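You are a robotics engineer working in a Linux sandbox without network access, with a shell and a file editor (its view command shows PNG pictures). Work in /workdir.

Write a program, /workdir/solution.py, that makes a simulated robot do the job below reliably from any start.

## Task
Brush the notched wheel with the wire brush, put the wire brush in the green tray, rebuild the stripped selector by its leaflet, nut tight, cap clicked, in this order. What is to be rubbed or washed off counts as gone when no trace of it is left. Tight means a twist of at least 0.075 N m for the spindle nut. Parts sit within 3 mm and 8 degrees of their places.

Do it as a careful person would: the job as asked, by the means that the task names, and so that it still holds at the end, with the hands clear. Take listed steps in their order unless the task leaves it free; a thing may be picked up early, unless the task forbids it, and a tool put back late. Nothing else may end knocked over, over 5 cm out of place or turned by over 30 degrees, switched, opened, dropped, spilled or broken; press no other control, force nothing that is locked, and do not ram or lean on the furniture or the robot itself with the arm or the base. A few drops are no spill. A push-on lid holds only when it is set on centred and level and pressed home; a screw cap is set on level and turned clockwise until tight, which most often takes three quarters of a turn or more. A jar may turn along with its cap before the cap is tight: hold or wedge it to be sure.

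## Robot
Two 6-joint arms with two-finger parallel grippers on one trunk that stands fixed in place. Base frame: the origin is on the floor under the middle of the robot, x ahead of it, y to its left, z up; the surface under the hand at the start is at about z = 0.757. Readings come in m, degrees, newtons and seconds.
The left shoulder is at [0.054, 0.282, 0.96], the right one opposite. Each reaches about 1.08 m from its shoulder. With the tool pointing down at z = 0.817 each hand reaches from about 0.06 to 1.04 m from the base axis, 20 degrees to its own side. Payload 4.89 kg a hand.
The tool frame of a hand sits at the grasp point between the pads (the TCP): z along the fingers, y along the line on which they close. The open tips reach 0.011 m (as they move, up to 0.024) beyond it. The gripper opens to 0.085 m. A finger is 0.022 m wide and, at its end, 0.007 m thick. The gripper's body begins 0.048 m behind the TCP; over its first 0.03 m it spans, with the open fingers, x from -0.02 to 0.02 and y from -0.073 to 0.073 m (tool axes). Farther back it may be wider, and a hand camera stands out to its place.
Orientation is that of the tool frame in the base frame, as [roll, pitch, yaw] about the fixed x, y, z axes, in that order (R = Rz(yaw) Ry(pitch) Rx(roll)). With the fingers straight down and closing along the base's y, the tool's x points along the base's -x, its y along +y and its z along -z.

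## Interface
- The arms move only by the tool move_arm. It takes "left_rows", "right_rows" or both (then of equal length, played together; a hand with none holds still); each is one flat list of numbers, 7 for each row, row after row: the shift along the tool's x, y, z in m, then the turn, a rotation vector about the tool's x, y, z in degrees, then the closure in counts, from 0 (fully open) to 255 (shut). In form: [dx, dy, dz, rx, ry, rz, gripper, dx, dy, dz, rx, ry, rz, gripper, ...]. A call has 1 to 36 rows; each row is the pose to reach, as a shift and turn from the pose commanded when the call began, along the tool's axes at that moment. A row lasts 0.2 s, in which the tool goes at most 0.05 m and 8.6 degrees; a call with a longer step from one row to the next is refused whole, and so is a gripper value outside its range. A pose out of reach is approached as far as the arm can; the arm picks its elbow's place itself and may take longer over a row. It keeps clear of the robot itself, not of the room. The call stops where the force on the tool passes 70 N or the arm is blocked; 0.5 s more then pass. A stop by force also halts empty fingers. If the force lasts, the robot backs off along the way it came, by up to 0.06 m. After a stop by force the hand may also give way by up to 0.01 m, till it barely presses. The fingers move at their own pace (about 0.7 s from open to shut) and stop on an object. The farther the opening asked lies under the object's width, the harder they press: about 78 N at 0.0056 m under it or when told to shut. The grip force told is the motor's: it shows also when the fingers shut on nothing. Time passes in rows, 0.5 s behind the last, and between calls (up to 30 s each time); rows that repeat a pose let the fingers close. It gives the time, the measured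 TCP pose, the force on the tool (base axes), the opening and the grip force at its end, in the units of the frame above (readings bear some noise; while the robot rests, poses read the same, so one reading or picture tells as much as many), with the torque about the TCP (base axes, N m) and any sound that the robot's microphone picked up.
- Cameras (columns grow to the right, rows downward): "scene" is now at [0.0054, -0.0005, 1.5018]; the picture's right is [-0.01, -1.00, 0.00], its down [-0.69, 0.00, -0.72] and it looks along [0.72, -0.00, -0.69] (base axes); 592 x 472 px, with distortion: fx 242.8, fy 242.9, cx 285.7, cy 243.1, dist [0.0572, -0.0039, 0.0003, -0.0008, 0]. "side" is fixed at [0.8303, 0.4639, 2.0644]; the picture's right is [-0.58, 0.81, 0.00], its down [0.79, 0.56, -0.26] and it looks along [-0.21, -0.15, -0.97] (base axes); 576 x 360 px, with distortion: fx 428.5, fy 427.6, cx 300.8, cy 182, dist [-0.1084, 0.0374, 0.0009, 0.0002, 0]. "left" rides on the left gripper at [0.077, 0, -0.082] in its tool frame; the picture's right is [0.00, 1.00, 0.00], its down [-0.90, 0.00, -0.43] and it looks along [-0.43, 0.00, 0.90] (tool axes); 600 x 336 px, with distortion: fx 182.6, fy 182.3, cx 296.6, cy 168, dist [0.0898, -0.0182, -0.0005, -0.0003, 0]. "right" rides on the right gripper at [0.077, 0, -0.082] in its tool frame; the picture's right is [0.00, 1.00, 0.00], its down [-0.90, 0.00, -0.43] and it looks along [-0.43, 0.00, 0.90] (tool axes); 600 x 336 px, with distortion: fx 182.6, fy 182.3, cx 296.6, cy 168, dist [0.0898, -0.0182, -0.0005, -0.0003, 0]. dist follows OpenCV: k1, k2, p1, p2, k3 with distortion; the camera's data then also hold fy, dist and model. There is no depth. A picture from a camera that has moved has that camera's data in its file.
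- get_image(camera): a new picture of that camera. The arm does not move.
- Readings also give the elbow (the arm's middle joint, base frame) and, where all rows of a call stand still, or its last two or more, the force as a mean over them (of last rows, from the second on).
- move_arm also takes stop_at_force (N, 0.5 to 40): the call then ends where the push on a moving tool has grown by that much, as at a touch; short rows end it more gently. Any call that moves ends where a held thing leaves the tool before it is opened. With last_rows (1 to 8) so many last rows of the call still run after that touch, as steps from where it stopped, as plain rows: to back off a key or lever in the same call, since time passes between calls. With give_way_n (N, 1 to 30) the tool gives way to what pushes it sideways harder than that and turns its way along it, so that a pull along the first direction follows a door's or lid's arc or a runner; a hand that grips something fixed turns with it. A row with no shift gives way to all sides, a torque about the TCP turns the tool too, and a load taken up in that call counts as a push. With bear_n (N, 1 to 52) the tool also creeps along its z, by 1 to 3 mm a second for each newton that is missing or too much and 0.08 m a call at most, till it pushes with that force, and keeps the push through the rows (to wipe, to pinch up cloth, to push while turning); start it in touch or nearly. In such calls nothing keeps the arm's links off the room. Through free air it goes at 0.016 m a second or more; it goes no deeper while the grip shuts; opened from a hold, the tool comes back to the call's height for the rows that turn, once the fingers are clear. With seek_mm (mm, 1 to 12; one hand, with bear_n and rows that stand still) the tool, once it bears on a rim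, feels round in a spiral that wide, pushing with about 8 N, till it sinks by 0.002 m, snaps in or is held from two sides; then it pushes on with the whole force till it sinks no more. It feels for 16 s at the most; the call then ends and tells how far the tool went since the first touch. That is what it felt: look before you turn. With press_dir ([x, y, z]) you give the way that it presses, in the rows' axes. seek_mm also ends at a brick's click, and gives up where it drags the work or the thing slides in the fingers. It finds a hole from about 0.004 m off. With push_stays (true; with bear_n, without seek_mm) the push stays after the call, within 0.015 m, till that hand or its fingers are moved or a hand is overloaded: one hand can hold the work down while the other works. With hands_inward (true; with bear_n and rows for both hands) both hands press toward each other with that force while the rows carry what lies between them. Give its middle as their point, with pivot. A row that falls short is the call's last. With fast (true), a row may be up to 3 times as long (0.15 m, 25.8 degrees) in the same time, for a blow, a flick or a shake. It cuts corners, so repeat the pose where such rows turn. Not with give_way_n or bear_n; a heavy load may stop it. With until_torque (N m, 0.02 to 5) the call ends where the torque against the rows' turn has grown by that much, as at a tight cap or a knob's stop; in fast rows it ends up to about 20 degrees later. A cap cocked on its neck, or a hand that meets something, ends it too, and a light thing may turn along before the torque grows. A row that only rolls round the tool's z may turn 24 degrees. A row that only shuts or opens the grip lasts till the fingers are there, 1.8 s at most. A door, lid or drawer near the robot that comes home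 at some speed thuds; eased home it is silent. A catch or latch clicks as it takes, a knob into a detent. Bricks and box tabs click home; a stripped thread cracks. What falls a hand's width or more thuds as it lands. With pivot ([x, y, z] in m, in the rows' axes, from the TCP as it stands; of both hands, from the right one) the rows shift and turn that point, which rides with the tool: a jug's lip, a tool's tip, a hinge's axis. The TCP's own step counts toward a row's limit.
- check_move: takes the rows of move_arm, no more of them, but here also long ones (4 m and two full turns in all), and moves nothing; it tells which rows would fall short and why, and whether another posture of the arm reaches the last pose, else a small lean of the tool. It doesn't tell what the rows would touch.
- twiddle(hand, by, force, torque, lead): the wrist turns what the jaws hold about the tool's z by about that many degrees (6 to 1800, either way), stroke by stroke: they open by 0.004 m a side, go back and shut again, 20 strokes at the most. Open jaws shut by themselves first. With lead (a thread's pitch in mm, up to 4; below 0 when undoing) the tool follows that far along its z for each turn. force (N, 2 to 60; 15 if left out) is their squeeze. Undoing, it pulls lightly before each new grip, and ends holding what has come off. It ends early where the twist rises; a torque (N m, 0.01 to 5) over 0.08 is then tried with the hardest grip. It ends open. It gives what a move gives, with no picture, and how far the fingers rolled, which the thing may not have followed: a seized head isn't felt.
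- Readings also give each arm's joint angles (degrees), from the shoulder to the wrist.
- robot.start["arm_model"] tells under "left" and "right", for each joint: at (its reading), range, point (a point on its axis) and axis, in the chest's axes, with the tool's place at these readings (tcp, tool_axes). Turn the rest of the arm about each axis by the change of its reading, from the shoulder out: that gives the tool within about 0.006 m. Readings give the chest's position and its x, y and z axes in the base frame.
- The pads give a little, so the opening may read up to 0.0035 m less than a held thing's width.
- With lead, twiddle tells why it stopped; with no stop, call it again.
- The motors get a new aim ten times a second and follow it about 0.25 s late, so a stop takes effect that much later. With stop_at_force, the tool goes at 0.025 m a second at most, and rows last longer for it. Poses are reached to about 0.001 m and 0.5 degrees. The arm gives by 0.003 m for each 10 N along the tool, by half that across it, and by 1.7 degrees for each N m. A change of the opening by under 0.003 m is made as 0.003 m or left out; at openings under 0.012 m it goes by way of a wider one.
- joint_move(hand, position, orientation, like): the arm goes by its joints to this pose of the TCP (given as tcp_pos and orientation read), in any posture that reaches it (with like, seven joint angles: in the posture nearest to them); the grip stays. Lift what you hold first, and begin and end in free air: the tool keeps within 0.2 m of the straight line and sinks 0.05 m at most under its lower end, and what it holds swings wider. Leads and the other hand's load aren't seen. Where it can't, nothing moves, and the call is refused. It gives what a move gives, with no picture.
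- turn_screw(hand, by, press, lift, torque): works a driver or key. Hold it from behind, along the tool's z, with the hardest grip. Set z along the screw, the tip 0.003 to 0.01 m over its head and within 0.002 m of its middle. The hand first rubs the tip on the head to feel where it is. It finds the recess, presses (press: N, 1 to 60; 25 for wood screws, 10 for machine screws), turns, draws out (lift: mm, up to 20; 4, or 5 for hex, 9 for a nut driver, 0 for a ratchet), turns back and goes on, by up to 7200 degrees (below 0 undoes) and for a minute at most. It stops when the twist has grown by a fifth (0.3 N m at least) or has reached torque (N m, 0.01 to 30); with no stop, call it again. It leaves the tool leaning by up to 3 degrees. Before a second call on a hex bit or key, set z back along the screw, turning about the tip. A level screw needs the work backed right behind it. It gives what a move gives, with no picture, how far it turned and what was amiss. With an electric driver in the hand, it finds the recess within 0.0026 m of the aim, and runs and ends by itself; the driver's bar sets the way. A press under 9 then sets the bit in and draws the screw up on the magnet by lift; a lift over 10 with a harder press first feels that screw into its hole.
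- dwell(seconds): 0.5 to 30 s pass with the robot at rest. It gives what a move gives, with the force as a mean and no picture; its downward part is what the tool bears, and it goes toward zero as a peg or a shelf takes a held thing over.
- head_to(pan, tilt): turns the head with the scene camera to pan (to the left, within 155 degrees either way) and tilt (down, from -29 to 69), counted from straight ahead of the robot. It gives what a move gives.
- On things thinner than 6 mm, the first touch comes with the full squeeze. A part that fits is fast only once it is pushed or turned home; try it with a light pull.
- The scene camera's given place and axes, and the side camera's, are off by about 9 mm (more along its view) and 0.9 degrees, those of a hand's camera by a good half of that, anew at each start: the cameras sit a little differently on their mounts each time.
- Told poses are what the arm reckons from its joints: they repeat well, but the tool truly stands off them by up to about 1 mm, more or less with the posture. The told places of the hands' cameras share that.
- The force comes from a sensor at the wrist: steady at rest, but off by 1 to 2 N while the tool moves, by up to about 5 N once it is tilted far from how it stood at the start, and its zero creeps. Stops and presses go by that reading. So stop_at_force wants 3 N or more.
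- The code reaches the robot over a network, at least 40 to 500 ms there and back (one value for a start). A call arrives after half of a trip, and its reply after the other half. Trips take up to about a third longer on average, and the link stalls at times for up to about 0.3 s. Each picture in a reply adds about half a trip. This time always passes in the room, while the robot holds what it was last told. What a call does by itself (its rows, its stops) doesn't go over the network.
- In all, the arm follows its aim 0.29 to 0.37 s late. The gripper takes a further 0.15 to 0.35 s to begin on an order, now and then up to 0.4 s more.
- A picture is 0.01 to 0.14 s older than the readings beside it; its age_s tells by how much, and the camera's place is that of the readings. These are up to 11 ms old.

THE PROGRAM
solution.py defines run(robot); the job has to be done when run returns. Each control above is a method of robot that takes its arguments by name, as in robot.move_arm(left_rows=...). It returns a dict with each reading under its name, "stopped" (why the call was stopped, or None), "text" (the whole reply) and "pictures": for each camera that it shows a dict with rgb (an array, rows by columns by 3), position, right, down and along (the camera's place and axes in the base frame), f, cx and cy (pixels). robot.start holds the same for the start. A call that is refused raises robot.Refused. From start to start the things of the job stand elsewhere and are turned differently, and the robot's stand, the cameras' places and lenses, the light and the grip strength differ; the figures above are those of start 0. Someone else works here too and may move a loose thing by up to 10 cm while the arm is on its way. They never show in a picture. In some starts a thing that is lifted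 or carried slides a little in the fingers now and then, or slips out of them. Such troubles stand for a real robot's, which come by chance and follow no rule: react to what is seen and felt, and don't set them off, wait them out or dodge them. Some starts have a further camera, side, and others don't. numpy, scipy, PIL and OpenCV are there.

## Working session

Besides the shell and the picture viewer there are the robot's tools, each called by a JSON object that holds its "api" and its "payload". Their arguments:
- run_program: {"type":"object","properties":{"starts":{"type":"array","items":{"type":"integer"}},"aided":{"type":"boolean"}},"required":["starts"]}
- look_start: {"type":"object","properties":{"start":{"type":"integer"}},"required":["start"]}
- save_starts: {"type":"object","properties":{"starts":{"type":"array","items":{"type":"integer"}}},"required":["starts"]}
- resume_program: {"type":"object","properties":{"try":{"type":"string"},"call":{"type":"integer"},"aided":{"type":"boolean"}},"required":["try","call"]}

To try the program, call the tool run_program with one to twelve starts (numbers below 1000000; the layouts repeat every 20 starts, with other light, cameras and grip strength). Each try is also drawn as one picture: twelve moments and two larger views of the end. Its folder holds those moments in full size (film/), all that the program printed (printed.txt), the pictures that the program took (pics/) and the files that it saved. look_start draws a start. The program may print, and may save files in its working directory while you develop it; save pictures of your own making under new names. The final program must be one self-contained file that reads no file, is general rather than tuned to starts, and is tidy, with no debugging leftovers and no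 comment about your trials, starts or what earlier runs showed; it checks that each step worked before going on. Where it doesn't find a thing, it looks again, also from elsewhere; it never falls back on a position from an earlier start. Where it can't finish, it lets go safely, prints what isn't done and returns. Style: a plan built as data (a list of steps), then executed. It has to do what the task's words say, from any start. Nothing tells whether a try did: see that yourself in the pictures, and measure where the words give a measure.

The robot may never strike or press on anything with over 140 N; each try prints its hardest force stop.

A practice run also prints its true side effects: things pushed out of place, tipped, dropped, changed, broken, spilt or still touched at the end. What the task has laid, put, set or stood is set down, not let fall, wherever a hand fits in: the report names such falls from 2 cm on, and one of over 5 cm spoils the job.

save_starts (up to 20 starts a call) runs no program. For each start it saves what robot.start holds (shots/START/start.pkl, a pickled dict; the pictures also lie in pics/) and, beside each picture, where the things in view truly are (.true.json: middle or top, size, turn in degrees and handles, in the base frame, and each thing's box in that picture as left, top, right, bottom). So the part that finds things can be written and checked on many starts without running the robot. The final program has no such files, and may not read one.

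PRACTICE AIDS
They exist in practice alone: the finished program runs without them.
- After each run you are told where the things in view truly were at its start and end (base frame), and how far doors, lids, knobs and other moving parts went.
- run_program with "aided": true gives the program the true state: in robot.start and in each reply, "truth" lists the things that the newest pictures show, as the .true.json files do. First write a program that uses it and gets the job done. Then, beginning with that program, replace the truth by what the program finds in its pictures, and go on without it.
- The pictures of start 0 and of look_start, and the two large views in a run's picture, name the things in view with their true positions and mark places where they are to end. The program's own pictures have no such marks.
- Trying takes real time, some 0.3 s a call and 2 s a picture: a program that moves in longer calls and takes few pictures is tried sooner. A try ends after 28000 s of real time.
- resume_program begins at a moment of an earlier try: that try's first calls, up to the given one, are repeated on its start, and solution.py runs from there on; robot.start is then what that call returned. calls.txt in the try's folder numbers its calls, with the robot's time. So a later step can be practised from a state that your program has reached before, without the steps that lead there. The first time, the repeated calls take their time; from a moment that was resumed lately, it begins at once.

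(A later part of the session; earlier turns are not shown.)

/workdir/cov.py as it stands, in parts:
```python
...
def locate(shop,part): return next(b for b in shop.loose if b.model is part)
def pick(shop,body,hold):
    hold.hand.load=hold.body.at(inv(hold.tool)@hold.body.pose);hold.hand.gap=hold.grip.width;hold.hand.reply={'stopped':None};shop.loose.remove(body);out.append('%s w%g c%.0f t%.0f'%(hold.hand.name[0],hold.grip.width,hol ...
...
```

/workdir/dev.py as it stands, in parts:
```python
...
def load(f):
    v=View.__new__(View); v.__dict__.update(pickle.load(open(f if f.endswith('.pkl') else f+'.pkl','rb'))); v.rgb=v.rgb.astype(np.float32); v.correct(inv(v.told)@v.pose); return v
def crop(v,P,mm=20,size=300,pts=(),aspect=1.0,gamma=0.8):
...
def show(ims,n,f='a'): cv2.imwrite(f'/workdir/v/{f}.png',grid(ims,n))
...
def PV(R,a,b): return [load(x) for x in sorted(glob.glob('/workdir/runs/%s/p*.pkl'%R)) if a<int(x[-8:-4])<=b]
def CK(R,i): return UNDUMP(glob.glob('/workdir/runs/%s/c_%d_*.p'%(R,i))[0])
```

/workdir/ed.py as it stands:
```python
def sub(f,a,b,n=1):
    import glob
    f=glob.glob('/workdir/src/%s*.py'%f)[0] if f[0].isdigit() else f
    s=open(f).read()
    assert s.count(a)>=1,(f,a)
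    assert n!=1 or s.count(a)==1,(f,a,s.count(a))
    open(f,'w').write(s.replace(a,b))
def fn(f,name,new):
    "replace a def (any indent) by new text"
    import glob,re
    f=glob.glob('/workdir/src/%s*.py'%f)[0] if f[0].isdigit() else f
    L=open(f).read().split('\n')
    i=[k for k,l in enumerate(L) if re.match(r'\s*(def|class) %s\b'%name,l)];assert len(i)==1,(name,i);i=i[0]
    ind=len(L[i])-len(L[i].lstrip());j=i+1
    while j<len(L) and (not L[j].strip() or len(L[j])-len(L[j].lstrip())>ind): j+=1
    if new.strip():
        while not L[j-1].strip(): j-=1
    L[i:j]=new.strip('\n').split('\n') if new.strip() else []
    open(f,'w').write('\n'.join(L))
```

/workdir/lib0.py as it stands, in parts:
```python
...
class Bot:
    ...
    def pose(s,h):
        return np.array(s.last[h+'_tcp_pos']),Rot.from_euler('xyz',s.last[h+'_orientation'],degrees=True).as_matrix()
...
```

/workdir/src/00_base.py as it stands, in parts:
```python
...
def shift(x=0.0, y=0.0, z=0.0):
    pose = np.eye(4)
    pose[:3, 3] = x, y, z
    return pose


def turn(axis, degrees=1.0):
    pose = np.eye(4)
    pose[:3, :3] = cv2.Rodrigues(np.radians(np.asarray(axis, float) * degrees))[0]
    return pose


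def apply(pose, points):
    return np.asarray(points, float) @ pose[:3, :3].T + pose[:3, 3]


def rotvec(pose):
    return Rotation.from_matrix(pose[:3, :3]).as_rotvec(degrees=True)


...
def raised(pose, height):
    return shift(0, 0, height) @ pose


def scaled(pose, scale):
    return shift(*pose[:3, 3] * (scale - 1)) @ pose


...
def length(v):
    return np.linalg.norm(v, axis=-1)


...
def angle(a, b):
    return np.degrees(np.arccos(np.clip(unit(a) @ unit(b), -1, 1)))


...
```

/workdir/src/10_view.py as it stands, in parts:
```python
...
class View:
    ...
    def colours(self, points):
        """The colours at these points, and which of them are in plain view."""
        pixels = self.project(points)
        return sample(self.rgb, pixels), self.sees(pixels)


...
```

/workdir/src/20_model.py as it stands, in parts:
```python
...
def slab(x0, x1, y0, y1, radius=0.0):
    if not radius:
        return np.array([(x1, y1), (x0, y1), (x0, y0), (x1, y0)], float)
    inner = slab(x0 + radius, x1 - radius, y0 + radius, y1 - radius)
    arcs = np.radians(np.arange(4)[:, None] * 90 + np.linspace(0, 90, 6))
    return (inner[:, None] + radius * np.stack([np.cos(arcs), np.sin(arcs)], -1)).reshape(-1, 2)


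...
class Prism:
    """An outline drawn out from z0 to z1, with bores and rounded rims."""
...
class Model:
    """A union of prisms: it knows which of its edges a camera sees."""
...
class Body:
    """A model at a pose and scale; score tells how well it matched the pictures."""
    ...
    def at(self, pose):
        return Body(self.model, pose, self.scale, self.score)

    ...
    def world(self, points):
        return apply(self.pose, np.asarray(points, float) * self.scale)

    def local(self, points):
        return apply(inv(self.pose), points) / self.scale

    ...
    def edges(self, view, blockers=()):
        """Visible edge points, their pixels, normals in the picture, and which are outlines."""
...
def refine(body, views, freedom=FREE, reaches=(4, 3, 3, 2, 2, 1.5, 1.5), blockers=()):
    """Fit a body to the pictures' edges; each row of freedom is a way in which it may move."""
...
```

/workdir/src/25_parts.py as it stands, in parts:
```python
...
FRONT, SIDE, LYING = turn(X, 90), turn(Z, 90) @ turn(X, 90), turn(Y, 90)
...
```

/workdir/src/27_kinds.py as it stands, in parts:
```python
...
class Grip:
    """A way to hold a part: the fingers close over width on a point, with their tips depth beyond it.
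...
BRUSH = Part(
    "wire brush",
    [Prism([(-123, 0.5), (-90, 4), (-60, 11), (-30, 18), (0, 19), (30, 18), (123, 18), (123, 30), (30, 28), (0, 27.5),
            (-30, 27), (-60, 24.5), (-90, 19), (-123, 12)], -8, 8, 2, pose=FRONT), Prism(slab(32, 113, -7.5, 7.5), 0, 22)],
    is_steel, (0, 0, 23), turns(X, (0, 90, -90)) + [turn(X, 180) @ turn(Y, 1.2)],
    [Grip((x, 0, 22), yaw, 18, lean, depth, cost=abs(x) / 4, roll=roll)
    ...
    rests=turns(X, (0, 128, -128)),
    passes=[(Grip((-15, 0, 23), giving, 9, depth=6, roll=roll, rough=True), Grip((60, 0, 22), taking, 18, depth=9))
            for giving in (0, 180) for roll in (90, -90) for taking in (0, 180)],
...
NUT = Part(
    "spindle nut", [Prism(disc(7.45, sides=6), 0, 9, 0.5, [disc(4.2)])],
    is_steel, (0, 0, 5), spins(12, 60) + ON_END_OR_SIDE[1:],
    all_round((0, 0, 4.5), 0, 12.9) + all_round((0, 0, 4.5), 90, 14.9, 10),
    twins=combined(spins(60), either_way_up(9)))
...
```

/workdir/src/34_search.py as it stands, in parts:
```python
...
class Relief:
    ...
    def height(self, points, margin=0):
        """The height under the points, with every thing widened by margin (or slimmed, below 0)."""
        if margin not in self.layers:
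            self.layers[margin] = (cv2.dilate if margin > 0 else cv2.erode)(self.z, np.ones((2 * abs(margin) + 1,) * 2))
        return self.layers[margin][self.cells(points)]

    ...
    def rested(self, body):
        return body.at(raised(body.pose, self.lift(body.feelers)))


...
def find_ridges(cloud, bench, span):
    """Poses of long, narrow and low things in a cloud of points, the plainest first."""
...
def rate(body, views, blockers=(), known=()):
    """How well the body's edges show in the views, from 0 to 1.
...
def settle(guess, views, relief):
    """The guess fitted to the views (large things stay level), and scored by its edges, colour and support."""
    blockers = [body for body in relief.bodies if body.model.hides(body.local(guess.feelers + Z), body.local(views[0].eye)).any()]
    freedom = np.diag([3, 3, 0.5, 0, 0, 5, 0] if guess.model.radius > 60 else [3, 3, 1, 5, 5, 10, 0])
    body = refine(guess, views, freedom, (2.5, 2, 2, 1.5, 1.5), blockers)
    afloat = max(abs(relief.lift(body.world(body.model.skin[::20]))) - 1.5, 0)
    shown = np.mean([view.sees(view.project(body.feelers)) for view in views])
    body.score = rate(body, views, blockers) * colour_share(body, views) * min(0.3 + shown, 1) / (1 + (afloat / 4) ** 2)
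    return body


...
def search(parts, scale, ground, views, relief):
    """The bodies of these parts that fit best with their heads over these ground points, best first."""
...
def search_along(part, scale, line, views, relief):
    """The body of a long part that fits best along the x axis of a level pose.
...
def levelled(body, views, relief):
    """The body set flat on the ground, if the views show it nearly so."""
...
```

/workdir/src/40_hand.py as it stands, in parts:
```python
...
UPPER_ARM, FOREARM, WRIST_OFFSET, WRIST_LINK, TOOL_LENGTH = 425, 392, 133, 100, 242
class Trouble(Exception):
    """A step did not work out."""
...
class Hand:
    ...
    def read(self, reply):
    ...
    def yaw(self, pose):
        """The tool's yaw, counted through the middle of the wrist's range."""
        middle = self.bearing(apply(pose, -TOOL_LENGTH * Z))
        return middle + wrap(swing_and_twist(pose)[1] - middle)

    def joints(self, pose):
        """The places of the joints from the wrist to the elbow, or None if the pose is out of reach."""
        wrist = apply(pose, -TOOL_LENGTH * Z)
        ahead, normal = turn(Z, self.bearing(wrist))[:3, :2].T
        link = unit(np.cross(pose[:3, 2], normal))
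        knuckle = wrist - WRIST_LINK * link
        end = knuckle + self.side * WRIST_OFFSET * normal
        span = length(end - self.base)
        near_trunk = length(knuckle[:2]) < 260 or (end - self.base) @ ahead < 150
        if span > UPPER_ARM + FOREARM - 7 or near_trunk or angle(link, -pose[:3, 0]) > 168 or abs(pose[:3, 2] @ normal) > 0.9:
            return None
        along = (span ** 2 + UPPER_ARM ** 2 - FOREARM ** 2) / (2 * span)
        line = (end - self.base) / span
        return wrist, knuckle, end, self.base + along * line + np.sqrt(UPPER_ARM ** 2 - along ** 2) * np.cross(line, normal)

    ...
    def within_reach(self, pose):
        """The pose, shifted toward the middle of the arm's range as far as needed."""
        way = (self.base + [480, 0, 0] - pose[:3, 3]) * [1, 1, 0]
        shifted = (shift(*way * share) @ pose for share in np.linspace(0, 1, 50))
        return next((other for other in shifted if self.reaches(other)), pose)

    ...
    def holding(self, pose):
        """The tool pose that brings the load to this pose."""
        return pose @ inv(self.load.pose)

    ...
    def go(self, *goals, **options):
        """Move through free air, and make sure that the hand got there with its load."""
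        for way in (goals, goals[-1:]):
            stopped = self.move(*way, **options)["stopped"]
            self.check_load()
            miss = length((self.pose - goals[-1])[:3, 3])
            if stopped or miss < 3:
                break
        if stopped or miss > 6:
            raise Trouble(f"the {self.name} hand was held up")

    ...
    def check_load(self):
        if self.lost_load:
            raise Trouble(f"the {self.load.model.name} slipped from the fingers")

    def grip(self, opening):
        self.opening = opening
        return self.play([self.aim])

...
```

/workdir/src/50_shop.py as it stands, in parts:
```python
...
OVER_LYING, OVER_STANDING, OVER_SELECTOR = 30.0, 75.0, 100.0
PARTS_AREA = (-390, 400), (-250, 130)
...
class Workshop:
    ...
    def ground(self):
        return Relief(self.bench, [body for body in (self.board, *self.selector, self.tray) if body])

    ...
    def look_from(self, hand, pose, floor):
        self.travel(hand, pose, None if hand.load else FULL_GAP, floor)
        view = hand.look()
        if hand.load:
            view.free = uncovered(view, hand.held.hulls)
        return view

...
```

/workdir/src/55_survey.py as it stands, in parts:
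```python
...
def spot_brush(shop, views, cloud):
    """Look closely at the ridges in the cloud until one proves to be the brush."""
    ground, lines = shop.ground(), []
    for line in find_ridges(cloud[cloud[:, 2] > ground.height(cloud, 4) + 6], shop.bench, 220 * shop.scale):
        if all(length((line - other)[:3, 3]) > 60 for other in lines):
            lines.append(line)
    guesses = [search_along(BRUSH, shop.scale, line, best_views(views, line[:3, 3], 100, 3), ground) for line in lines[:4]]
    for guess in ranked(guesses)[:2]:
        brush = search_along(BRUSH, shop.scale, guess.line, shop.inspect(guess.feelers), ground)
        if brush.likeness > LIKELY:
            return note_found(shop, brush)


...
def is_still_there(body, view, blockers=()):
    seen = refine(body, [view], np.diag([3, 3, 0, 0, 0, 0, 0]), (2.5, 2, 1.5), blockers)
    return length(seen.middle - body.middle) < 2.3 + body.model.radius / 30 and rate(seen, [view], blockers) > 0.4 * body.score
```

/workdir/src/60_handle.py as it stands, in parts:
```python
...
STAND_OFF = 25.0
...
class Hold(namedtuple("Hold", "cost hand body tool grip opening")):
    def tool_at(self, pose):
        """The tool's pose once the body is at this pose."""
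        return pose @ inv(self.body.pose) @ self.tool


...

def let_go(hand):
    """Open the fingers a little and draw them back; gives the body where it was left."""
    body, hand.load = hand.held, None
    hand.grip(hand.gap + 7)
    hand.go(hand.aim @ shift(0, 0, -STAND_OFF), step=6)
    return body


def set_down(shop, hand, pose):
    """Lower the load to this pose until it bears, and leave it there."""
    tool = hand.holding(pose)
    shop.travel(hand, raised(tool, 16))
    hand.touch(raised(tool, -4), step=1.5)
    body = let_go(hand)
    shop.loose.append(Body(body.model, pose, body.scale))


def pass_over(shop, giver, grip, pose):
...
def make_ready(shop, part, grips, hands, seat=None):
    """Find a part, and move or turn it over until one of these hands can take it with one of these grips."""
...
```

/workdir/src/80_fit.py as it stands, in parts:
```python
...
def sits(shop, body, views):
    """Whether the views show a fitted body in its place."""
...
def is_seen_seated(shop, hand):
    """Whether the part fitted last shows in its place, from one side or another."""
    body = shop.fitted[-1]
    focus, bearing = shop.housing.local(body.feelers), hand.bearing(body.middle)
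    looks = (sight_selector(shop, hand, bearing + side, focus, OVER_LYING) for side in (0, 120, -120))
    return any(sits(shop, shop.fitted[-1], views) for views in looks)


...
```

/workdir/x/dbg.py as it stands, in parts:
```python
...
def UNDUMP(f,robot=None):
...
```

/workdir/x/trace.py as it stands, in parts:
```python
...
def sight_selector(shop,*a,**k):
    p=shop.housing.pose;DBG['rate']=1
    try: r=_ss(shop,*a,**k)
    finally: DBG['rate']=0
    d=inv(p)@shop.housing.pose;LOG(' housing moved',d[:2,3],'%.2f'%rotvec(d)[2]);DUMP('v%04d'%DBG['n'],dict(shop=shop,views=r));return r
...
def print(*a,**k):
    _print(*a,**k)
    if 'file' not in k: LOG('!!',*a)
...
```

```bash
cd /workdir && X='File\|~~\|\^\^' ./st 033_start34 2 | cut -c1-160 | head -90
```

```text
314 STEP 2 brush the notched wheel
322 confirm wheel L1.80 [85. -221.8 0. ] y90 t0
332 along brush L0.26 [299.3 -249.6 -1.5] y89 t90
332 confirm None
344 along brush L0.81 [215.9 -248.7 3.7] y-104 t179
344 along brush L0.93 [203.2 -251.8 -0.3] y84 t90
344 along brush L0.21 [331.7 -87.7 13.7] y-178 t0
344 along brush L0.35 [157. -187.1 1.8] y-152 t179
352 along brush L0.54 [200.6 -270.7 3. ] y84 t179
360 along brush L0.80 [216.8 -246.3 4.7] y-104 t179
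368 confirm brush L1.22 [216.9 -246. 5.7] y-104 t180
368 plan_move to brush L1.22 [294.6 -221.2 6.2] y-150 t128 tool tilt 52
368 pick right w 18 ah 0.0 open 25 cost 15 tilt 0
370 rate 0.33 [216.6 -246.4 5.7]
372 grip right 15.7 [0.1 -0.3 2.3] [0. 0.18 0. ]
373 gap 15.7 of 17.0
375 > move_arm right hand out of reach, approached as far as the arm can: row 12 (row 12: the arm would meet the robot's body; short by 0.004 m and 0.
376 > move_arm right hand out of reach, approached as far as the arm can: row 1 (row 1: the arm would meet the robot's body; short by 0.004 m and 0.0 
377 > move_arm right hand out of reach, approached as far as the arm can: row 3 (row 3: the arm would meet the robot's body; short by 0.004 m and 0.0 
377 touch [317.9 -244.5 37.3] y-150 gap 15.7 F [0.5 3.5 0. ] Tz -0.39
379 > move_arm right hand out of reach, approached as far as the arm can: row 1 (row 1: the arm would meet the robot's body; short by 0.005 m and 0.0 
380 > move_arm right hand out of reach, approached as far as the arm can: row 1 (row 1: the arm would meet the robot's body; short by 0.005 m and 0.0 
380 GO miss [17.79 8.35 -15.46] [0. 0. 0.] at [462.1 -209.7 798. ] [-1.2, 51.3, 0.0, 154.5, 254.5, 69.6, 72.7] [0.6 3.4 0.6]
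380 !! brush the notched wheel: the right hand was held up
391 confirm wheel L1.82 [85. -221.9 0. ] y90 t0
406 along brush L0.22 [150.6 -122.8 13.1] y-139 t0
406 along brush L0.36 [-132.2 -170.3 13.7] y-71 t0
406 along brush L1.02 [288.2 29.6 13.7] y100 t0
406 along brush L0.65 [298.3 21.9 7.1] y89 t90
414 along brush L0.52 [294.6 -22.8 6.9] y101 t90
423 along brush L0.42 [295. -63.8 11.7] y-90 t179
462 along brush L0.70 [329.6 462. -1. ] y-172 t90
462 along brush L0.23 [271.8 -85.1 13.8] y5 t0
462 along brush L0.47 [577.6 206.8 -0.6] y-14 t90
462 along brush L0.42 [357.6 -97.3 9.4] y174 t179
472 along brush L0.65 [311.9 457.9 5.8] y-173 t0
480 along brush L0.40 [576.9 209.7 3.2] y167 t179
520 along brush L0.79 [-540.8 -115.3 5.1] y-171 t179
520 along brush L0.47 [278.4 -193.8 3.5] y-158 t179
520 along brush L0.63 [-50.6 161.5 13.1] y78 t0
520 along brush L0.59 [168.2 -259.6 -0.6] y-144 t90
529 along brush L0.67 [-496. -99.9 1.6] y-172 t179
537 along brush L0.27 [-36.5 233.8 6.4] y-102 t0
537 !! brush the notched wheel: the wire brush is not to be found
545 confirm wheel L1.80 [84.5 -221.6 0. ] y90 t0
559 along brush L0.26 [-143. -164.2 10.1] y105 t179
559 along brush L1.03 [298. 23.4 7.1] y98 t90
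559 along brush L0.91 [298.1 22.3 7.3] y90 t90
559 along brush L0.29 [-162.6 20. 13.4] y51 t179
567 along brush L0.51 [297.5 23.9 6.7] y98 t90
576 along brush L0.32 [294.3 22.6 10.6] y90 t179
615 along brush L0.33 [351.3 -77.1 17.7] y7 t179
615 along brush L0.28 [65.1 -196.4 7.2] y41 t90
615 along brush L0.40 [571.8 204.7 -0.9] y164 t90
615 along brush L0.41 [407.3 -32.3 16. ] y-163 t0
625 along brush L0.45 [406.3 -32.6 11.3] y-165 t90
633 along brush L0.36 [580.3 202.2 -0.6] y-14 t90
673 along brush L0.92 [-538.8 -106.4 6.9] y-172 t0
673 along brush L0.73 [280.6 -194.1 5.3] y22 t0
673 along brush L0.54 [274.8 -190.8 -1.2] y27 t90
673 along brush L0.38 [-49.7 150.4 7.2] y71 t90
682 along brush L0.61 [-484. -99.4 6. ] y-172 t0
691 along brush L0.83 [281.3 -194.7 3.4] y-159 t179
699 along brush L0.73 [281.4 -194.2 3.1] y-158 t179
699 confirm brush L0.90 [281.3 -194.3 3.1] y-159 t179
699 plan_move to brush L0.90 [294.6 -221.2 6.2] y-150 t128 tool tilt 52
699 pick right w 18 ah 0.0 open 25 cost 18 tilt 1
701 rate 0.20 [281.1 -194. 3.1]
703 grip right 10.5 [0.3 -0.4 0.5] [0.1 0.02 -0.01]
705 !! brush the notched wheel: the fingers missed the wire brush
715 confirm wheel L1.81 [84.5 -221.7 0. ] y90 t0
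725 along brush L0.92 [280.1 -191.9 -0. ] y20 t90
725 confirm brush L0.92 [279.9 -191.6 -0.9] y20 t90
725 pick right w 9 ah 0.0 open 16 cost 19 tilt 0
727 rate 0.13 [280.8 -191.3 -0.9]
729 !! brush the notched wheel: the fingers met something at the wire brush
739 confirm wheel L1.76 [84.5 -221.7 0. ] y90 t0
749 along brush L0.72 [279.2 -190.4 -0.7] y20 t90
749 confirm brush L0.96 [279.5 -191.6 -0.9] y20 t90
749 pick right w 9 ah 0.0 open 16 cost 19 tilt 0
751 rate 0.10 [279.2 -191.5 -0.9]
753 !! brush the notched wheel: the fingers met something at the wire brush
763 confirm wheel L1.82 [84.5 -221.7 0. ] y90 t0
773 along brush L0.65 [278.8 -189.5 -1. ] y20 t90
773 confirm brush L1.00 [279.6 -191.5 -0.9] y20 t90
773 pick right w 9 ah 0.0 open 16 cost 19 tilt 0
775 rate 0.08 [280.6 -191. -0.9]
775 NOT THERE wire brush
775 !! brush the notched wheel: the wire brush has been moved
785 confirm wheel L1.78 [84.4 -221.8 0. ] y90 t0
```

View /workdir/runs/033_start34/film.png

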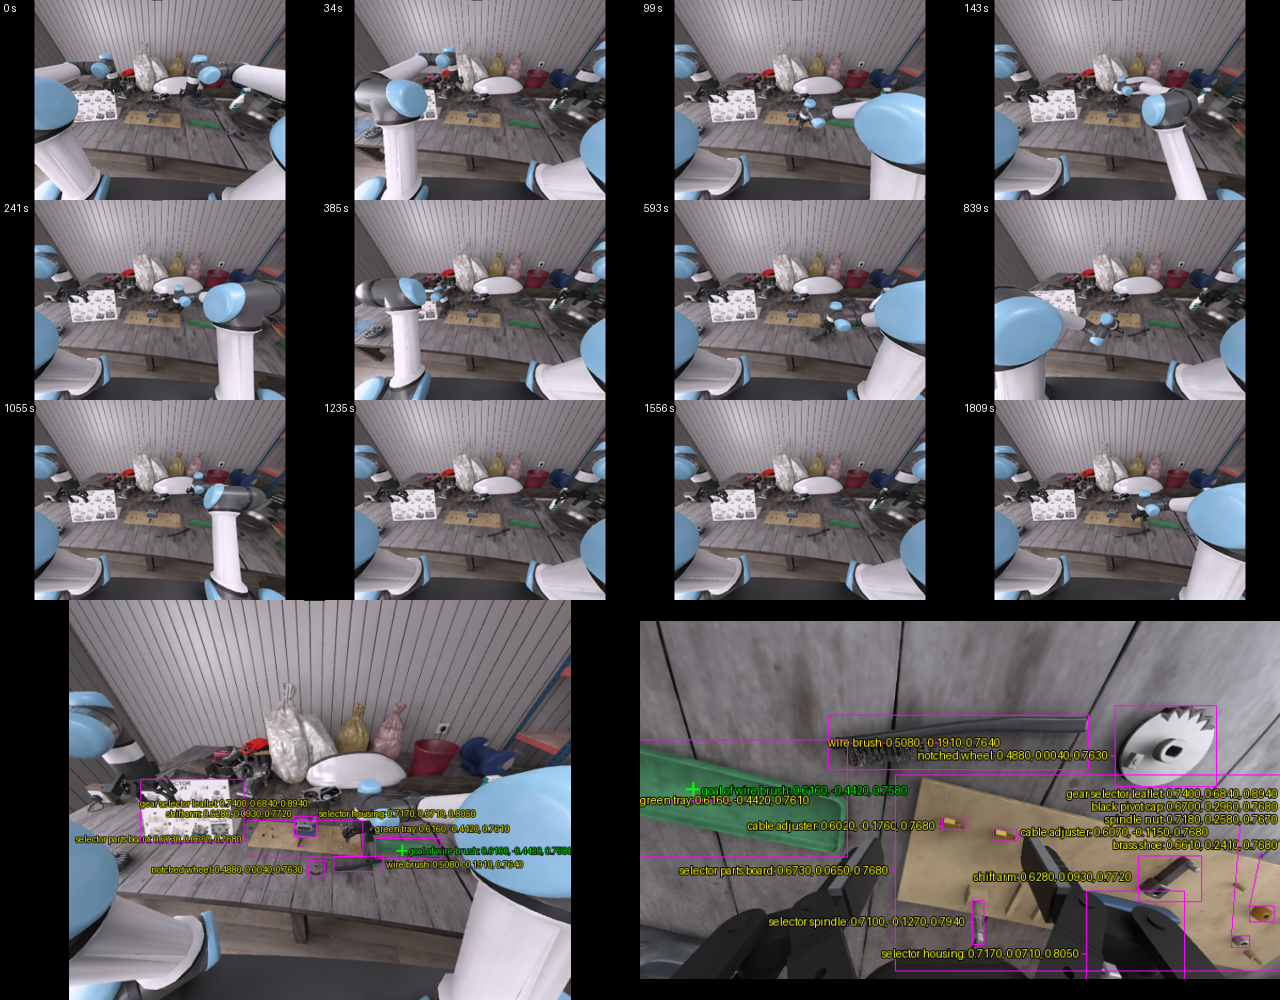

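```bash
cd /workdir && cat > t.py <<'E'
from dev import *
shop=UNDUMP('x/c_2_313_0.p');s=shop.scale
V=PV('033_start34',715,725)
t=[t for t in V[0].truth if t['name']=='wire brush' and 'centre' in t][0];print(t)
H=shop.housing.pose;g=shop.ground()
b=search_along(BRUSH,s,H@shift(280,-191,0)@turn(Z,20),V,g);print(b.pose,b.middle,b.likeness)
ims=[]
for v in V:
    print(b.local(v.eye))
    xs=np.arange(-135,135,0.22);zs=np.arange(38,-8,-0.22)
    up=np.sign(b.pose[2,1])
    G=np.stack(np.broadcast_arrays(xs[None],8*up,zs[:,None]),-1)
    im=np.ascontiguousarray((255*(v.colours(b.world(G))[0]/255)**0.6).astype(np.uint8)[...,::-1])
    for p in BRUSH.prisms[:1]:
        cv2.polylines(im,[np.int32(np.c_[(p.outline[:,0]+135)/0.22,(38-p.outline[:,1])/0.22])],True,(0,0,255),1)
    for x in range(-130,131,10):
        for z in range(0,31,10): cv2.circle(im,(int((x+135)/.22),int((38-z)/.22)),1,(0,255,255) if x%50 else (0,255,0),-1)
    ims.append(im)
show(ims,1)
E
python3 t.py; grep -o "leaflet[^}]*" -a runs/033_start34/log.txt | head -1; cat > t2.py <<'E'
from dev import *
last=None
for f in sorted(glob.glob('runs/033_start34/p*.pkl')):
    d=pickle.load(open(f,'rb'))
    for t in d['truth'] or []:
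        if 'leaflet' in t['name'] and 'centre' in t and t['centre']!=last: last=t['centre'];print(f,last,d['tool'][:3,3])
E
python3 t2.py
```

```text
{'name': 'wire brush', 'centre': [0.508, -0.191, 0.764], 'size': [0.233, 0.019, 0.028], 'yaw': -71.0, 'tilt': 90, 'foot_top_z': [0.753, 0.774]}
[[   0.29    0.     -0.96  519.92]
 [  -0.96    0.     -0.29 -188.25]
 [   0.      1.      0.    761.88]
 [   0.      0.      0.      1.  ]] [ 506.37 -192.33  761.88] 1.0659711435530623
[-170.62  214.84  101.6 ]
[-26.38 213.19 230.05]
[139.04 212.93 128.77]
[-11.3  214.49  41.49]
runs/033_start34/p0326.pkl [0.727, 0.679, 0.894] [ 310.1 -240.   912.9]
runs/033_start34/p0523.pkl [0.74, 0.684, 0.894] [688.1 763.4 920.7]
```

View /workdir/v/a.png

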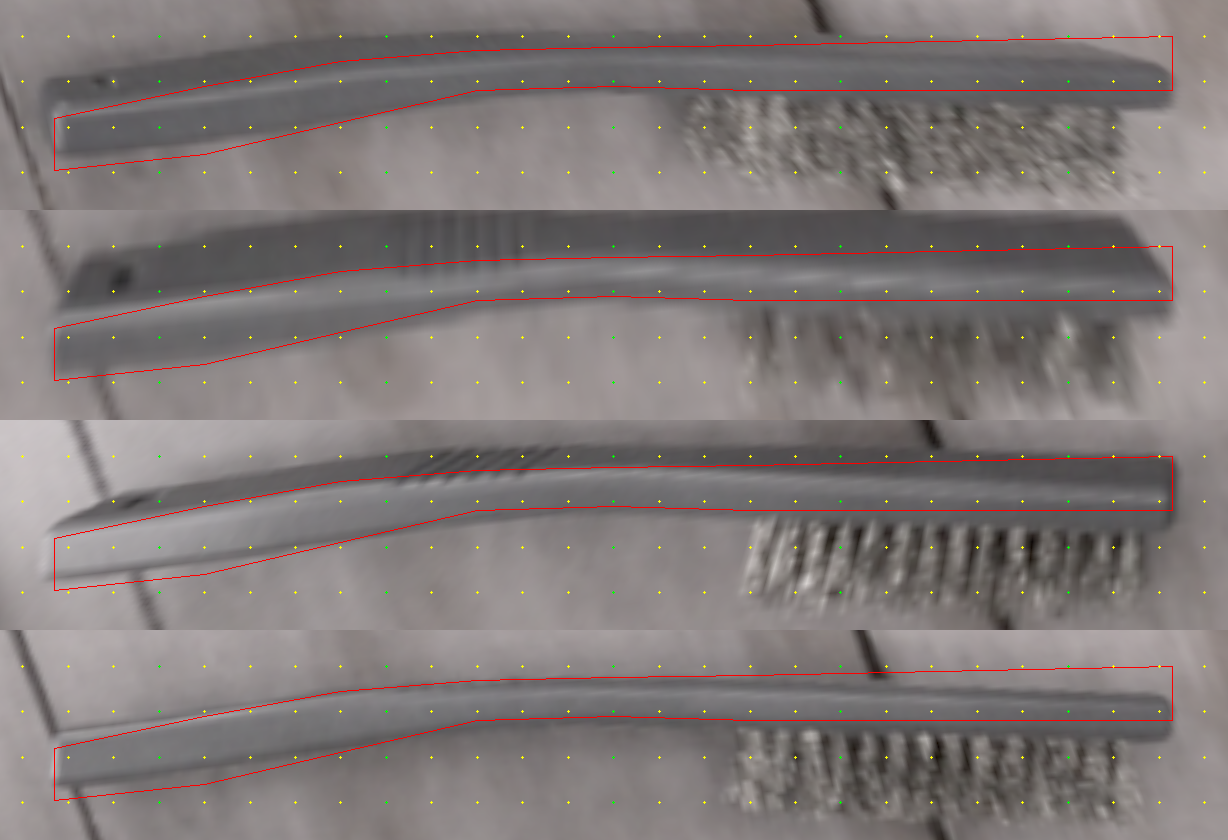

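```bash
cd /workdir && cat > bfit.py <<'E'
from dev import *
import dev
def mk(p):
    xs=(-123,-90,-60,-30,0,30,123)
    o=[(x,z) for x,z in zip(xs,p[:7])]+[(x,z) for x,z in zip(xs,p[7:14])][::-1]
    return Model([Prism(o,-p[14],p[14],p[15],pose=FRONT),Prism(slab(p[16],p[17],-p[18],p[18]),0,22)],3.0,0.8)
p=np.array([.3,6.1,12.2,17.1,19,17.9,17.5, 11.8,17.5,22.5,26,27,27,27, 8.7,2,31,114,7.5])
sets=[]
def add(R,a,c,lie):
    V=PV(R,a,c)[-4:];shop=CK(R,2);t=[t for v in V for t in v.truth if t['name']=='wire brush' and 'centre' in t][0]
    M=mk(p);best=None
    for l in lie:
        b=Body(M,shift(*np.array(t['centre'])*1000)@turn(Z,t['yaw'])@turn(X,l)@shift(*-M.middle*shop.scale),shop.scale)
        b=refine(b,V,np.diag([3,3,2,1,1,3,0]));b.score=rate(b,V)
        if not best or b.score>best.score: best=b
    sets.append([V,best,shop,t,1 if lie==[0] else 1.5]);print(R,a,t['tilt'],'%.2f'%best.score,best.middle-np.array(t['centre'])*1000,best.pose[2,:3],best.foot-shop.bench,flush=True)
for R in ('030_start2','030_start5','031_start10','031_start13','032_start35','032_start37','032_start38'):
    n=int(re.search(r'\[(\d+)\|[^\n]*confirm brush',open(f'runs/{R}/log.txt').read())[1]);add(R,n-9,n,[0])
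add('032_start34',343,351,[180]);add('032_start34',417,427,[180]);add('033_start34',360,368,[180])
add('033_start34',715,725,[90,-90]);add('033_start34',691,699,[90,-90])
def J(p,keep=False):
    M=mk(p);o=[]
    for s in sets:
        b=refine(Body(M,s[1].pose,s[1].scale),s[0],np.diag([3,3,2,.3,.3,3,0]),(1.5,));o.append(rate(b,s[0]))
        if keep:s[1]=b
    if keep: print(np.array(o),p.tolist(),flush=True)
    return np.dot(o,[s[4] for s in sets])
if __name__=='__main__':
  for st in (1,.7,.5,.3):
    best=J(p,True);best=J(p)
    for i in range(len(p)):
        for d in (st,-st):
            q=p.copy();q[i]+=d*(2 if i in(16,17) else 1);j=J(q)
            if j>best: best,p=j,q;break
  J(p,True)
  for s in sets: print(s[1].pose[2,:3]*57.3,s[1].foot-s[2].bench)
E
timeout 560 python3 bfit.py
```

```text
030_start2 286 0 0.43 [ 0.67  0.09 -0.31] [ 0.01 -0.01  1.  ] 0.03547143810806119
030_start5 219 0 0.44 [ 0.41 -1.15 -1.05] [0.01 0.01 1.  ] -0.24812042969267623
031_start10 237 0 0.38 [-0.64  0.65 -1.36] [0.01 0.01 1.  ] -1.2933401231043717
031_start13 204 0 0.46 [ 0.36  0.76 -0.25] [ 0.01 -0.    1.  ] 0.5962856950625337
032_start35 244 0 0.35 [ 0.87 -0.26 -1.13] [ 0.   -0.02  1.  ] 0.22010591535695312
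032_start37 209 0 0.47 [ 1.25 -0.54  0.74] [ 0.02 -0.02  1.  ] -0.20264212243694146
032_start38 221 0 0.44 [ 0.42  0.03 -0.49] [ 0.01 -0.03  1.  ] 0.013440773866705058
032_start34 343 176 0.44 [0.16 0.13 0.26] [ 0.07 -0.03 -1.  ] -0.017202316503357906
032_start34 417 178 0.46 [ 0.07 -1.16 -0.41] [ 0.02 -0.03 -1.  ] 0.4144849555774499
033_start34 360 176 0.44 [ 1.1  -0.49  0.64] [ 0.06 -0.01 -1.  ] 0.8086306356647128
033_start34 715 90 0.42 [ 0.52 -0.89 -1.47] [-0.01  1.    0.08] -0.6348409085754838
033_start34 691 90 0.43 [ 0.6  -0.27 -1.3 ] [-0.01  1.    0.08] -0.4115352249789339
[0.43 0.44 0.38 0.46 0.35 0.47 0.45 0.44 0.46 0.44 0.42 0.43] [0.3, 6.1, 12.2, 17.1, 19.0, 17.9, 17.5, 11.8, 17.5, 22.5, 26.0, 27.0, 27.0, 27.0, 8.7, 2.0, 31.0, 114.0, 7.5]
[0.46 0.46 0.39 0.48 0.37 0.5  0.47 0.48 0.5  0.48 0.46 0.47] [1.3, 5.1, 11.2, 16.1, 20.0, 17.9, 17.5, 11.8, 18.5, 23.5, 25.0, 26.0, 27.0, 27.0, 8.7, 2.0, 31.0, 114.0, 7.5]
[0.46 0.47 0.39 0.48 0.37 0.5  0.48 0.48 0.51 0.5  0.45 0.46] [2.0, 5.1, 10.5, 16.1, 20.7, 17.9, 17.5, 11.8, 17.8, 24.2, 25.0, 26.0, 27.0, 27.0, 8.7, 2.0, 31.0, 114.0, 7.5]
[0.46 0.46 0.4  0.5  0.39 0.51 0.48 0.48 0.51 0.5  0.45 0.47] [2.5, 4.6, 10.5, 16.1, 20.7, 17.9, 17.5, 11.8, 17.8, 24.2, 25.0, 26.0, 27.0, 27.0, 8.7, 2.5, 31.0, 114.0, 7.5]
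[0.46 0.47 0.4  0.5  0.38 0.5  0.48 0.48 0.51 0.5  0.46 0.47] [2.2, 4.3, 10.2, 15.8, 20.4, 17.599999999999998, 17.5, 11.5, 17.8, 24.2, 25.3, 26.0, 27.0, 27.0, 8.7, 2.5, 31.6, 114.0, 7.5]
[ 0.71 -0.49 57.29] 1.9059366366625454
[ 0.3   0.73 57.29] 0.5142768724803091
[ 0.75  0.39 57.29] 0.5794766793136432
[ 0.43 -0.04 57.3 ] 1.4986779437479072
[-0.14 -1.27 57.29] 0.09516424166577053
[ 0.84 -1.34 57.28] 1.862386602792867
[ 0.44 -1.57 57.28] 0.8533487093495751
[  4.19  -1.51 -57.13] -0.47042236342963406
[  1.35  -1.51 -57.26] 1.0360811757460624
[  3.67  -0.61 -57.18] 0.3805874231472899
[-0.63 57.13  4.35] -0.4775600770233268
[-0.59 57.12  4.47] -0.3434682709490744
```

```bash
cd /workdir && grep -c "out of reach" runs/02[6-9]_*/log.txt runs/03*/log.txt | grep -v ":0"; grep -h "out of reach" runs/03[0-2]*/log.txt | cut -c1-200 | head; cat > t.py <<'E'
from dev import *
shop=UNDUMP('x/c_2_313_0.p')
S=[]
for f in sorted(glob.glob('runs/03[23]_*/p*.pkl')):
    d=pickle.load(open(f,'rb'));h=getattr(shop,d['hand']);j=h.joints(d['tool'])
    if j: S.append((length(j[2]-h.base),length(j[1][:2]),j[1][0],j[0][0],j[2][0],j[2][2],j[1][2]))
S=np.array(S);print(S[np.argsort(S[:,0])[:12]],np.percentile(S[:,0],[1,2,5,10]))
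H=shop.housing.pose
print(shop.right.base)
E
python3 t.py; sed -n 375,381p runs/033_start34/calls.txt | cut -c1-200
```

```text
runs/027_start19/log.txt:1
runs/027_start3/log.txt:1
runs/033_start34/log.txt:5
[[ 196.18  502.27  289.99  351.97  217.89  903.5   903.5 ]
 [ 211.98  371.69  221.36  312.31  211.54 1107.7  1107.7 ]
 [ 212.94  323.65  194.64  283.49  219.83 1097.19 1097.19]
 [ 215.07  324.76  196.55  285.57  221.48 1098.56 1098.56]
 [ 227.72  468.24  313.34  398.13  280.14  973.07  973.07]
 [ 235.96  338.09  225.99  314.82  251.89 1091.83 1091.83]
 [ 236.12  337.2   225.61  314.35  252.1  1091.53 1091.53]
 [ 236.52  332.39  220.75  309.05  249.3  1095.45 1095.45]
 [ 237.08  335.67  222.85  311.51  249.45 1097.09 1097.09]
 [ 237.22  338.48  226.8   315.77  252.72 1092.8  1092.8 ]
 [ 238.9   332.14  221.74  310.24  250.94 1096.91 1096.91]
 [ 242.93  380.43  225.8   324.43  209.75 1150.32 1150.32]] [270.07 298.11 367.05 407.64]
[  60.  -420.   959.9]
375 819.5 s move_arm
376 820.7 s move_arm
377 822.2 s move_arm
378 823.8 s move_arm
379 825.0 s move_arm
380 826.2 s move_arm
381 827.8 s move_arm
```

```bash
cd /workdir && cat > t.py <<'E'
from ed import *
sub('27','''    [Prism([(-123, 0.5), (-90, 4), (-60, 11), (-30, 18), (0, 19), (30, 18), (123, 18), (123, 30), (30, 28), (0, 27.5),
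            (-30, 27), (-60, 24.5), (-90, 19), (-123, 12)], -8, 8, 2, pose=FRONT), Prism(slab(32, 113, -7.5, 7.5), 0, 22)],
''','''    [Prism([(-123, 1), (-90, 4.5), (-60, 10.5), (-30, 16), (0, 20), (30, 17.7), (123, 17.5), (123, 27), (30, 27), (0, 26),
            (-30, 25.3), (-60, 24), (-90, 17.8), (-123, 11.5)], -8.7, 8.7, 2.5, pose=FRONT),
     Prism(slab(32, 114, -7.5, 7.5), 0, 22)],
''')
sub('27','Grip((-15, 0, 23), giving, 9,','Grip((-15, 0, 22), giving, 9,')
sub('34','np.diag([3, 3, 0.5, 0, 0, 5, 0] if','np.diag([3, 3, 0.5, 0.7, 0.7, 5, 0] if')
sub('34','(large things stay level)','(large things stay nearly level)')
sub('40','''        near_trunk = length(knuckle[:2]) < 260 or (end - self.base) @ ahead < 150
        if span > UPPER_ARM + FOREARM - 7 or near_trunk or angle(link, -pose[:3, 0]) > 168 or abs(pose[:3, 2] @ normal) > 0.9:
''','''        near_trunk = span < 215 or length(knuckle[:2]) < 260 or (end - self.base) @ ahead < 150
        awkward = angle(link, -pose[:3, 0]) > 168 or abs(pose[:3, 2] @ normal) > 0.9
        if span > UPPER_ARM + FOREARM - 7 or near_trunk or awkward:
''')
sub('40','''        self.check_load()
        return bool(stopped)''','''        self.check_load()
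        if not stopped and length((self.pose - goal)[:3, 3]) > 6:
            raise Trouble(f"the {self.name} hand fell short")
        return bool(stopped)''')
fn('60','let_go','''
def let_go(hand):
    """Open the fingers a little and draw them back."""
    hand.load = None
    hand.grip(hand.gap + 7)
    hand.go(hand.aim @ shift(0, 0, -STAND_OFF), step=6)
''')
sub('60','''    body = let_go(hand)
    shop.loose.append(Body(body.model, pose, body.scale))
''','''    shop.loose.append(Body(hand.load.model, pose, shop.scale))
    let_go(hand)
''')
sub('60','''        body = let_go(hand)
        fallen = body.line @ body.model.rests[0] @ shift(*-body.model.middle)
        shop.loose.append(shop.ground().rested(Body(body.model, fallen, body.scale)))
''','''        part = hand.load.model
        fallen = hand.held.line @ part.rests[0] @ shift(*-part.middle)
        shop.loose.append(shop.ground().rested(Body(part, fallen, shop.scale)))
        let_go(hand)
''')
sub('55','''    for line in find_ridges(cloud[cloud[:, 2] > ground.height(cloud, 4) + 6], shop.bench, 220 * shop.scale):
''','''    cloud = cloud[(cloud[:, 2] > ground.height(cloud, 4) + 6) & (shop.board.local(cloud)[:, 0] > PARTS_AREA[0][0])]
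    for line in find_ridges(cloud, shop.bench, 220 * shop.scale):
''')
fn('80','fit','''
def bring_to_seat(shop, part, seat, grips, method, stroke):
    """Fetch a part and leave it at its seat by the method, which starts stroke before it.

    Tells whether it was held to the end, and so was felt to go home.
    """
    body, hold = make_ready(shop, part, grips, shop.hands, shop.housing.pose @ seat)
    hand = hold.hand
    facing = hand.yaw(hold.tool_at(shop.housing.pose @ seat))
    sight_selector(shop, hand, facing)
    pick(shop, body, hold)
    above = hand.within_reach(hand.holding(shop.housing.pose @ raised(seat, OVER_SELECTOR + 15 - seat[2, 3])))
    if not is_still_there(shop.housing, shop.look_from(hand, above, OVER_LYING), shop.fitted):
        sight_selector(shop, hand, facing)
    try:
        method(shop, hand, shop.housing.pose @ seat, stroke * shop.scale)
    except Trouble:
        if not hand.lost_load or part is NUT:
            raise
    held = not hand.lost_load
    shop.fitted.append(body.at(shop.housing.pose @ seat))
    let_go(hand)
    return held


def fit(shop, part, seat, **how):
    """Bring a part to its seat (in the housing's frame), unless it is there already, and see that it sits."""
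    seat = scaled(seat, shop.scale)
    is_there = any(body.model is part and length((body.pose - shop.housing.pose @ seat)[:3, 3]) < 1 for body in shop.fitted)
    felt_home = is_there or bring_to_seat(shop, part, seat, **how)
    if not is_seen_seated(shop, min(shop.hands, key=lambda hand: length(hand.aim[:3, 3] - shop.housing.middle))):
        body = shop.fitted.pop()
        if not felt_home:
            shop.loose.append(body)
        if not felt_home or locate(shop, part):
            raise Trouble(f"the {part.name} does not sit in its place")
        # It was felt to go home, and it lies nowhere else.
        shop.fitted.append(body)
''')
E
python3 t.py; cat > t.py <<'E'
from dev import *
shop=UNDUMP('x/c_2_313_0.p');s=shop.scale;H=shop.housing.pose;g=shop.ground()
for R,a,c,p,y in (('033_start34',715,725,(280,-191),20),('033_start34',352,360,(216,-248),76),('033_start34',344,352,(203,-251),84),('032_start34',417,427,(295,-221),30),('033_start34',406,414,(288,29),100),('033_start34',462,472,(329,462),-172)):
    t=time.time();b=search_along(BRUSH,s,H@shift(*p)@turn(Z,y),PV(R,a,c),g);print(a,apply(inv(H),b.middle),'%.2f'%b.likeness,angle(b.pose[:3,2],Z),time.time()-t)
for R in sorted(os.listdir('runs')):
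  if R[:3] in('030','031','032'):
    n=int(re.search(r'\[(\d+)\|[^\n]*confirm brush',open(f'runs/{R}/log.txt').read())[1]);shop=CK(R,2);b=[b for b in shop.loose if b.model is BRUSH][0];V=PV(R,n-9,n)[-4:];g=shop.ground()
    r=search_along(BRUSH,shop.scale,b.line,V,g);l=levelled(r,V,g);print(R,'%.2f %.2f'%(b.likeness,r.likeness),b.local(l.middle)-BRUSH.middle,rotvec(inv(b.pose)@r.pose),angle(l.pose[:3,2],Z))
E
python3 t.py; python3 cov.py brush wheel
```

```text
715 [ 279.21 -188.6    -0.25] 1.07 90.32950297527483 9.150198459625244
352 [ 216.86 -243.92    5.15] 2.08 175.97603011028744 8.799455881118774
344 [ 201.64 -262.61    0.14] 0.72 89.25781618935584 8.986254453659058
417 [ 294.29 -220.42    4.61] 2.05 178.18828673356415 8.529994487762451
406 [294.79 -23.56   7.69] 0.69 89.79975010680481 9.552155017852783
462 [322.69 460.34  -0.27] 0.71 89.62609747145414 9.615795612335205
030_start2 1.61 1.85 [-0.42 -0.05  0.04] [-0.64 -0.54  0.02] 0.0
030_start4 1.84 1.86 [-0.37  0.68 -0.9 ] [ 1.41 -0.29 -0.38] 0.0
030_start5 1.82 1.96 [-0.49  0.56 -0.3 ] [ 0.28 -0.27 -0.04] 0.0
030_start6 1.64 1.73 [ 0.18 -0.7   0.09] [-1.06  0.42 -0.37] 0.0
030_start7 1.52 1.58 [-0.17  0.23 -0.06] [-0.92  0.23 -0.3 ] 0.0
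030_start9 1.87 2.16 [ 0.78  0.05 -0.47] [ 1.03 -0.35  0.03] 0.0
031_start10 1.46 1.68 [-0.21  0.76  1.21] [ 0.02 -0.67  0.3 ] 0.0
031_start11 1.63 1.67 [1.16 0.45 1.64] [-0.63  0.38 -0.11] 0.0
031_start12 1.59 1.77 [-0.94  0.07 -0.96] [ 0.07 -0.67 -0.24] 0.0
031_start13 1.81 2.09 [-0.13  0.65 -0.23] [-0.42 -0.33  0.05] 0.0
031_start14 1.76 1.78 [0.04 0.42 0.47] [-0.74 -0.7   0.13] 0.0
031_start8 1.66 1.71 [ 0.06 -0.11  0.43] [-0.59  0.3  -0.14] 0.0
032_start34 1.68 1.76 [0.25 0.55 0.29] [-0.71 -0.57  0.04] 0.0
032_start35 1.44 1.62 [ 0.09  0.48 -0.15] [-0.57  0.33  0.53] 0.0
032_start36 1.67 1.89 [ 0.02  0.64 -0.17] [-0.08  0.14  0.21] 0.0
032_start37 1.95 2.07 [-0.39 -0.38 -0.27] [-0.39 -0.59  0.11] 0.0
032_start38 1.87 1.75 [0.32 0.31 0.82] [-0.7   0.6  -0.52] 0.0
032_start39 1.18 0.16 [-36.92  -0.86   0.53] [ -0.69   0.08 179.1 ] 0.0
brush 0 free l w9 c17 t0 PASS >t0 d0; OK 0s
brush 0 edge l w9 c19 t0 PASS >t0 d0; OK 0s
brush 1 free l w9 c17 t0 PASS >t0 d0; OK 0s
brush 1 edge l w9 c18 t0 PASS >t0 d0; OK 0s
brush 2 free l w18 c18 t0 >t52 d6; l w9 c23 t0 PASS >t0 d0; OK 1s
brush 2 edge l w18 c24 t0 >t52 d6; l w9 c23 t0 PASS >t0 d0; OK 1s
wheel 0 free l w77 c22 t30 PASS >t30 d0; OK 0s
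wheel 0 edge l w76.7925 c91 t0 >t0 d0; r w77 c22 t30 PASS >t30 d0; OK 2s
```

```bash
cd /workdir && sed -i 's/turns(X, (0, 90, -90)) + \[turn(X, 180)/turns(X, (0, 86, -86)) + [turn(X, 180)/' src/27_kinds.py; grep -h "along\|confirm brush" runs/032_start39/log.txt | head -8; cat > t.py <<'E'
from dev import *
import dev
_s=settle
def st(g,v,r):
    b=_s(g,v,r);print('%.2f'%b.likeness,end=' ');return b
dev.settle=st
shop=UNDUMP('x/c_2_313_0.p');s=shop.scale;H=shop.housing.pose;g=shop.ground()
for R,a,c,p,y in (('033_start34',715,725,(280,-191),20),):
    t=time.time();b=search_along(BRUSH,s,H@shift(*p)@turn(Z,y),PV(R,a,c),g);print(a,apply(inv(H),b.middle),'%.2f'%b.likeness,angle(b.pose[:3,2],Z),time.time()-t)
R='032_start39'
n=int(re.search(r'\[(\d+)\|[^\n]*confirm brush',open(f'runs/{R}/log.txt').read())[1]);shop=CK(R,2);b=[b for b in shop.loose if b.model is BRUSH][0];V=PV(R,n-9,n)[-4:];g=shop.ground()
r=search_along(BRUSH,shop.scale,b.line,V,g);print();q=st(b,V,g)
show([crop(v,b.middle,170,600,[q.edges(v)[0]],0.6) for v in V],2)
E
python3 t.py
```

```text
[97|174|c32]  along brush L1.57 [272.2 190.4   6.2] y172 t0
[97|174|c38]  along brush L0.60 [400.6 480.5  -1. ] y9 t90
[97|174|c43]  along brush L0.61 [464.9 491.9  -0.9] y-167 t90
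[97|174|c50]  along brush L0.63 [403.3 473.8  -1. ] y-173 t90
[105|217|c59]  along brush L1.18 [272.8 192.4   5.2] y172 t0
[269|575|c178]  along brush L0.25 [311.  186.2  -0.7] y-9 t90
[282|605|c188]  along brush L0.81 [189.8 138.5   5.1] y176 t0
[282|605|c193]  along brush L0.37 [216.  128.5  -0.8] y-175 t90
0.87 0.87 0.83 0.92 0.79 0.73 0.59 0.84 0.85 0.80 0.83 0.67 0.58 0.57 0.95 0.98 0.93 1.11 0.99 0.80 0.61 0.50 0.50 0.46 0.64 0.46 0.54 0.55 0.52 0.50 0.45 0.57 0.47 0.45 0.48 0.77 0.79 1.03 0.75 0.66 0.57 0.64 0.64 0.69 0.78 1.05 0.97 0.83 0.56 0.67 0.66 0.68 0.83 0.80 0.75 0.72 715 [ 279.4  -189.51    0.48] 0.78 86.10280009444374 8.921719551086426
0.18 0.17 0.19 0.21 0.22 0.24 0.23 0.19 0.21 0.24 0.19 0.29 0.18 0.15 0.21 0.16 0.18 0.24 0.21 0.22 0.29 0.17 0.21 0.16 0.20 0.20 0.17 0.19 0.20 0.15 0.15 0.27 0.18 0.23 0.22 0.22 0.20 0.19 0.21 0.23 0.17 0.17 0.20 0.16 0.20 0.20 0.16 0.20 0.22 0.18 0.19 0.19 0.15 0.21 0.17 0.18 
0.21 
```

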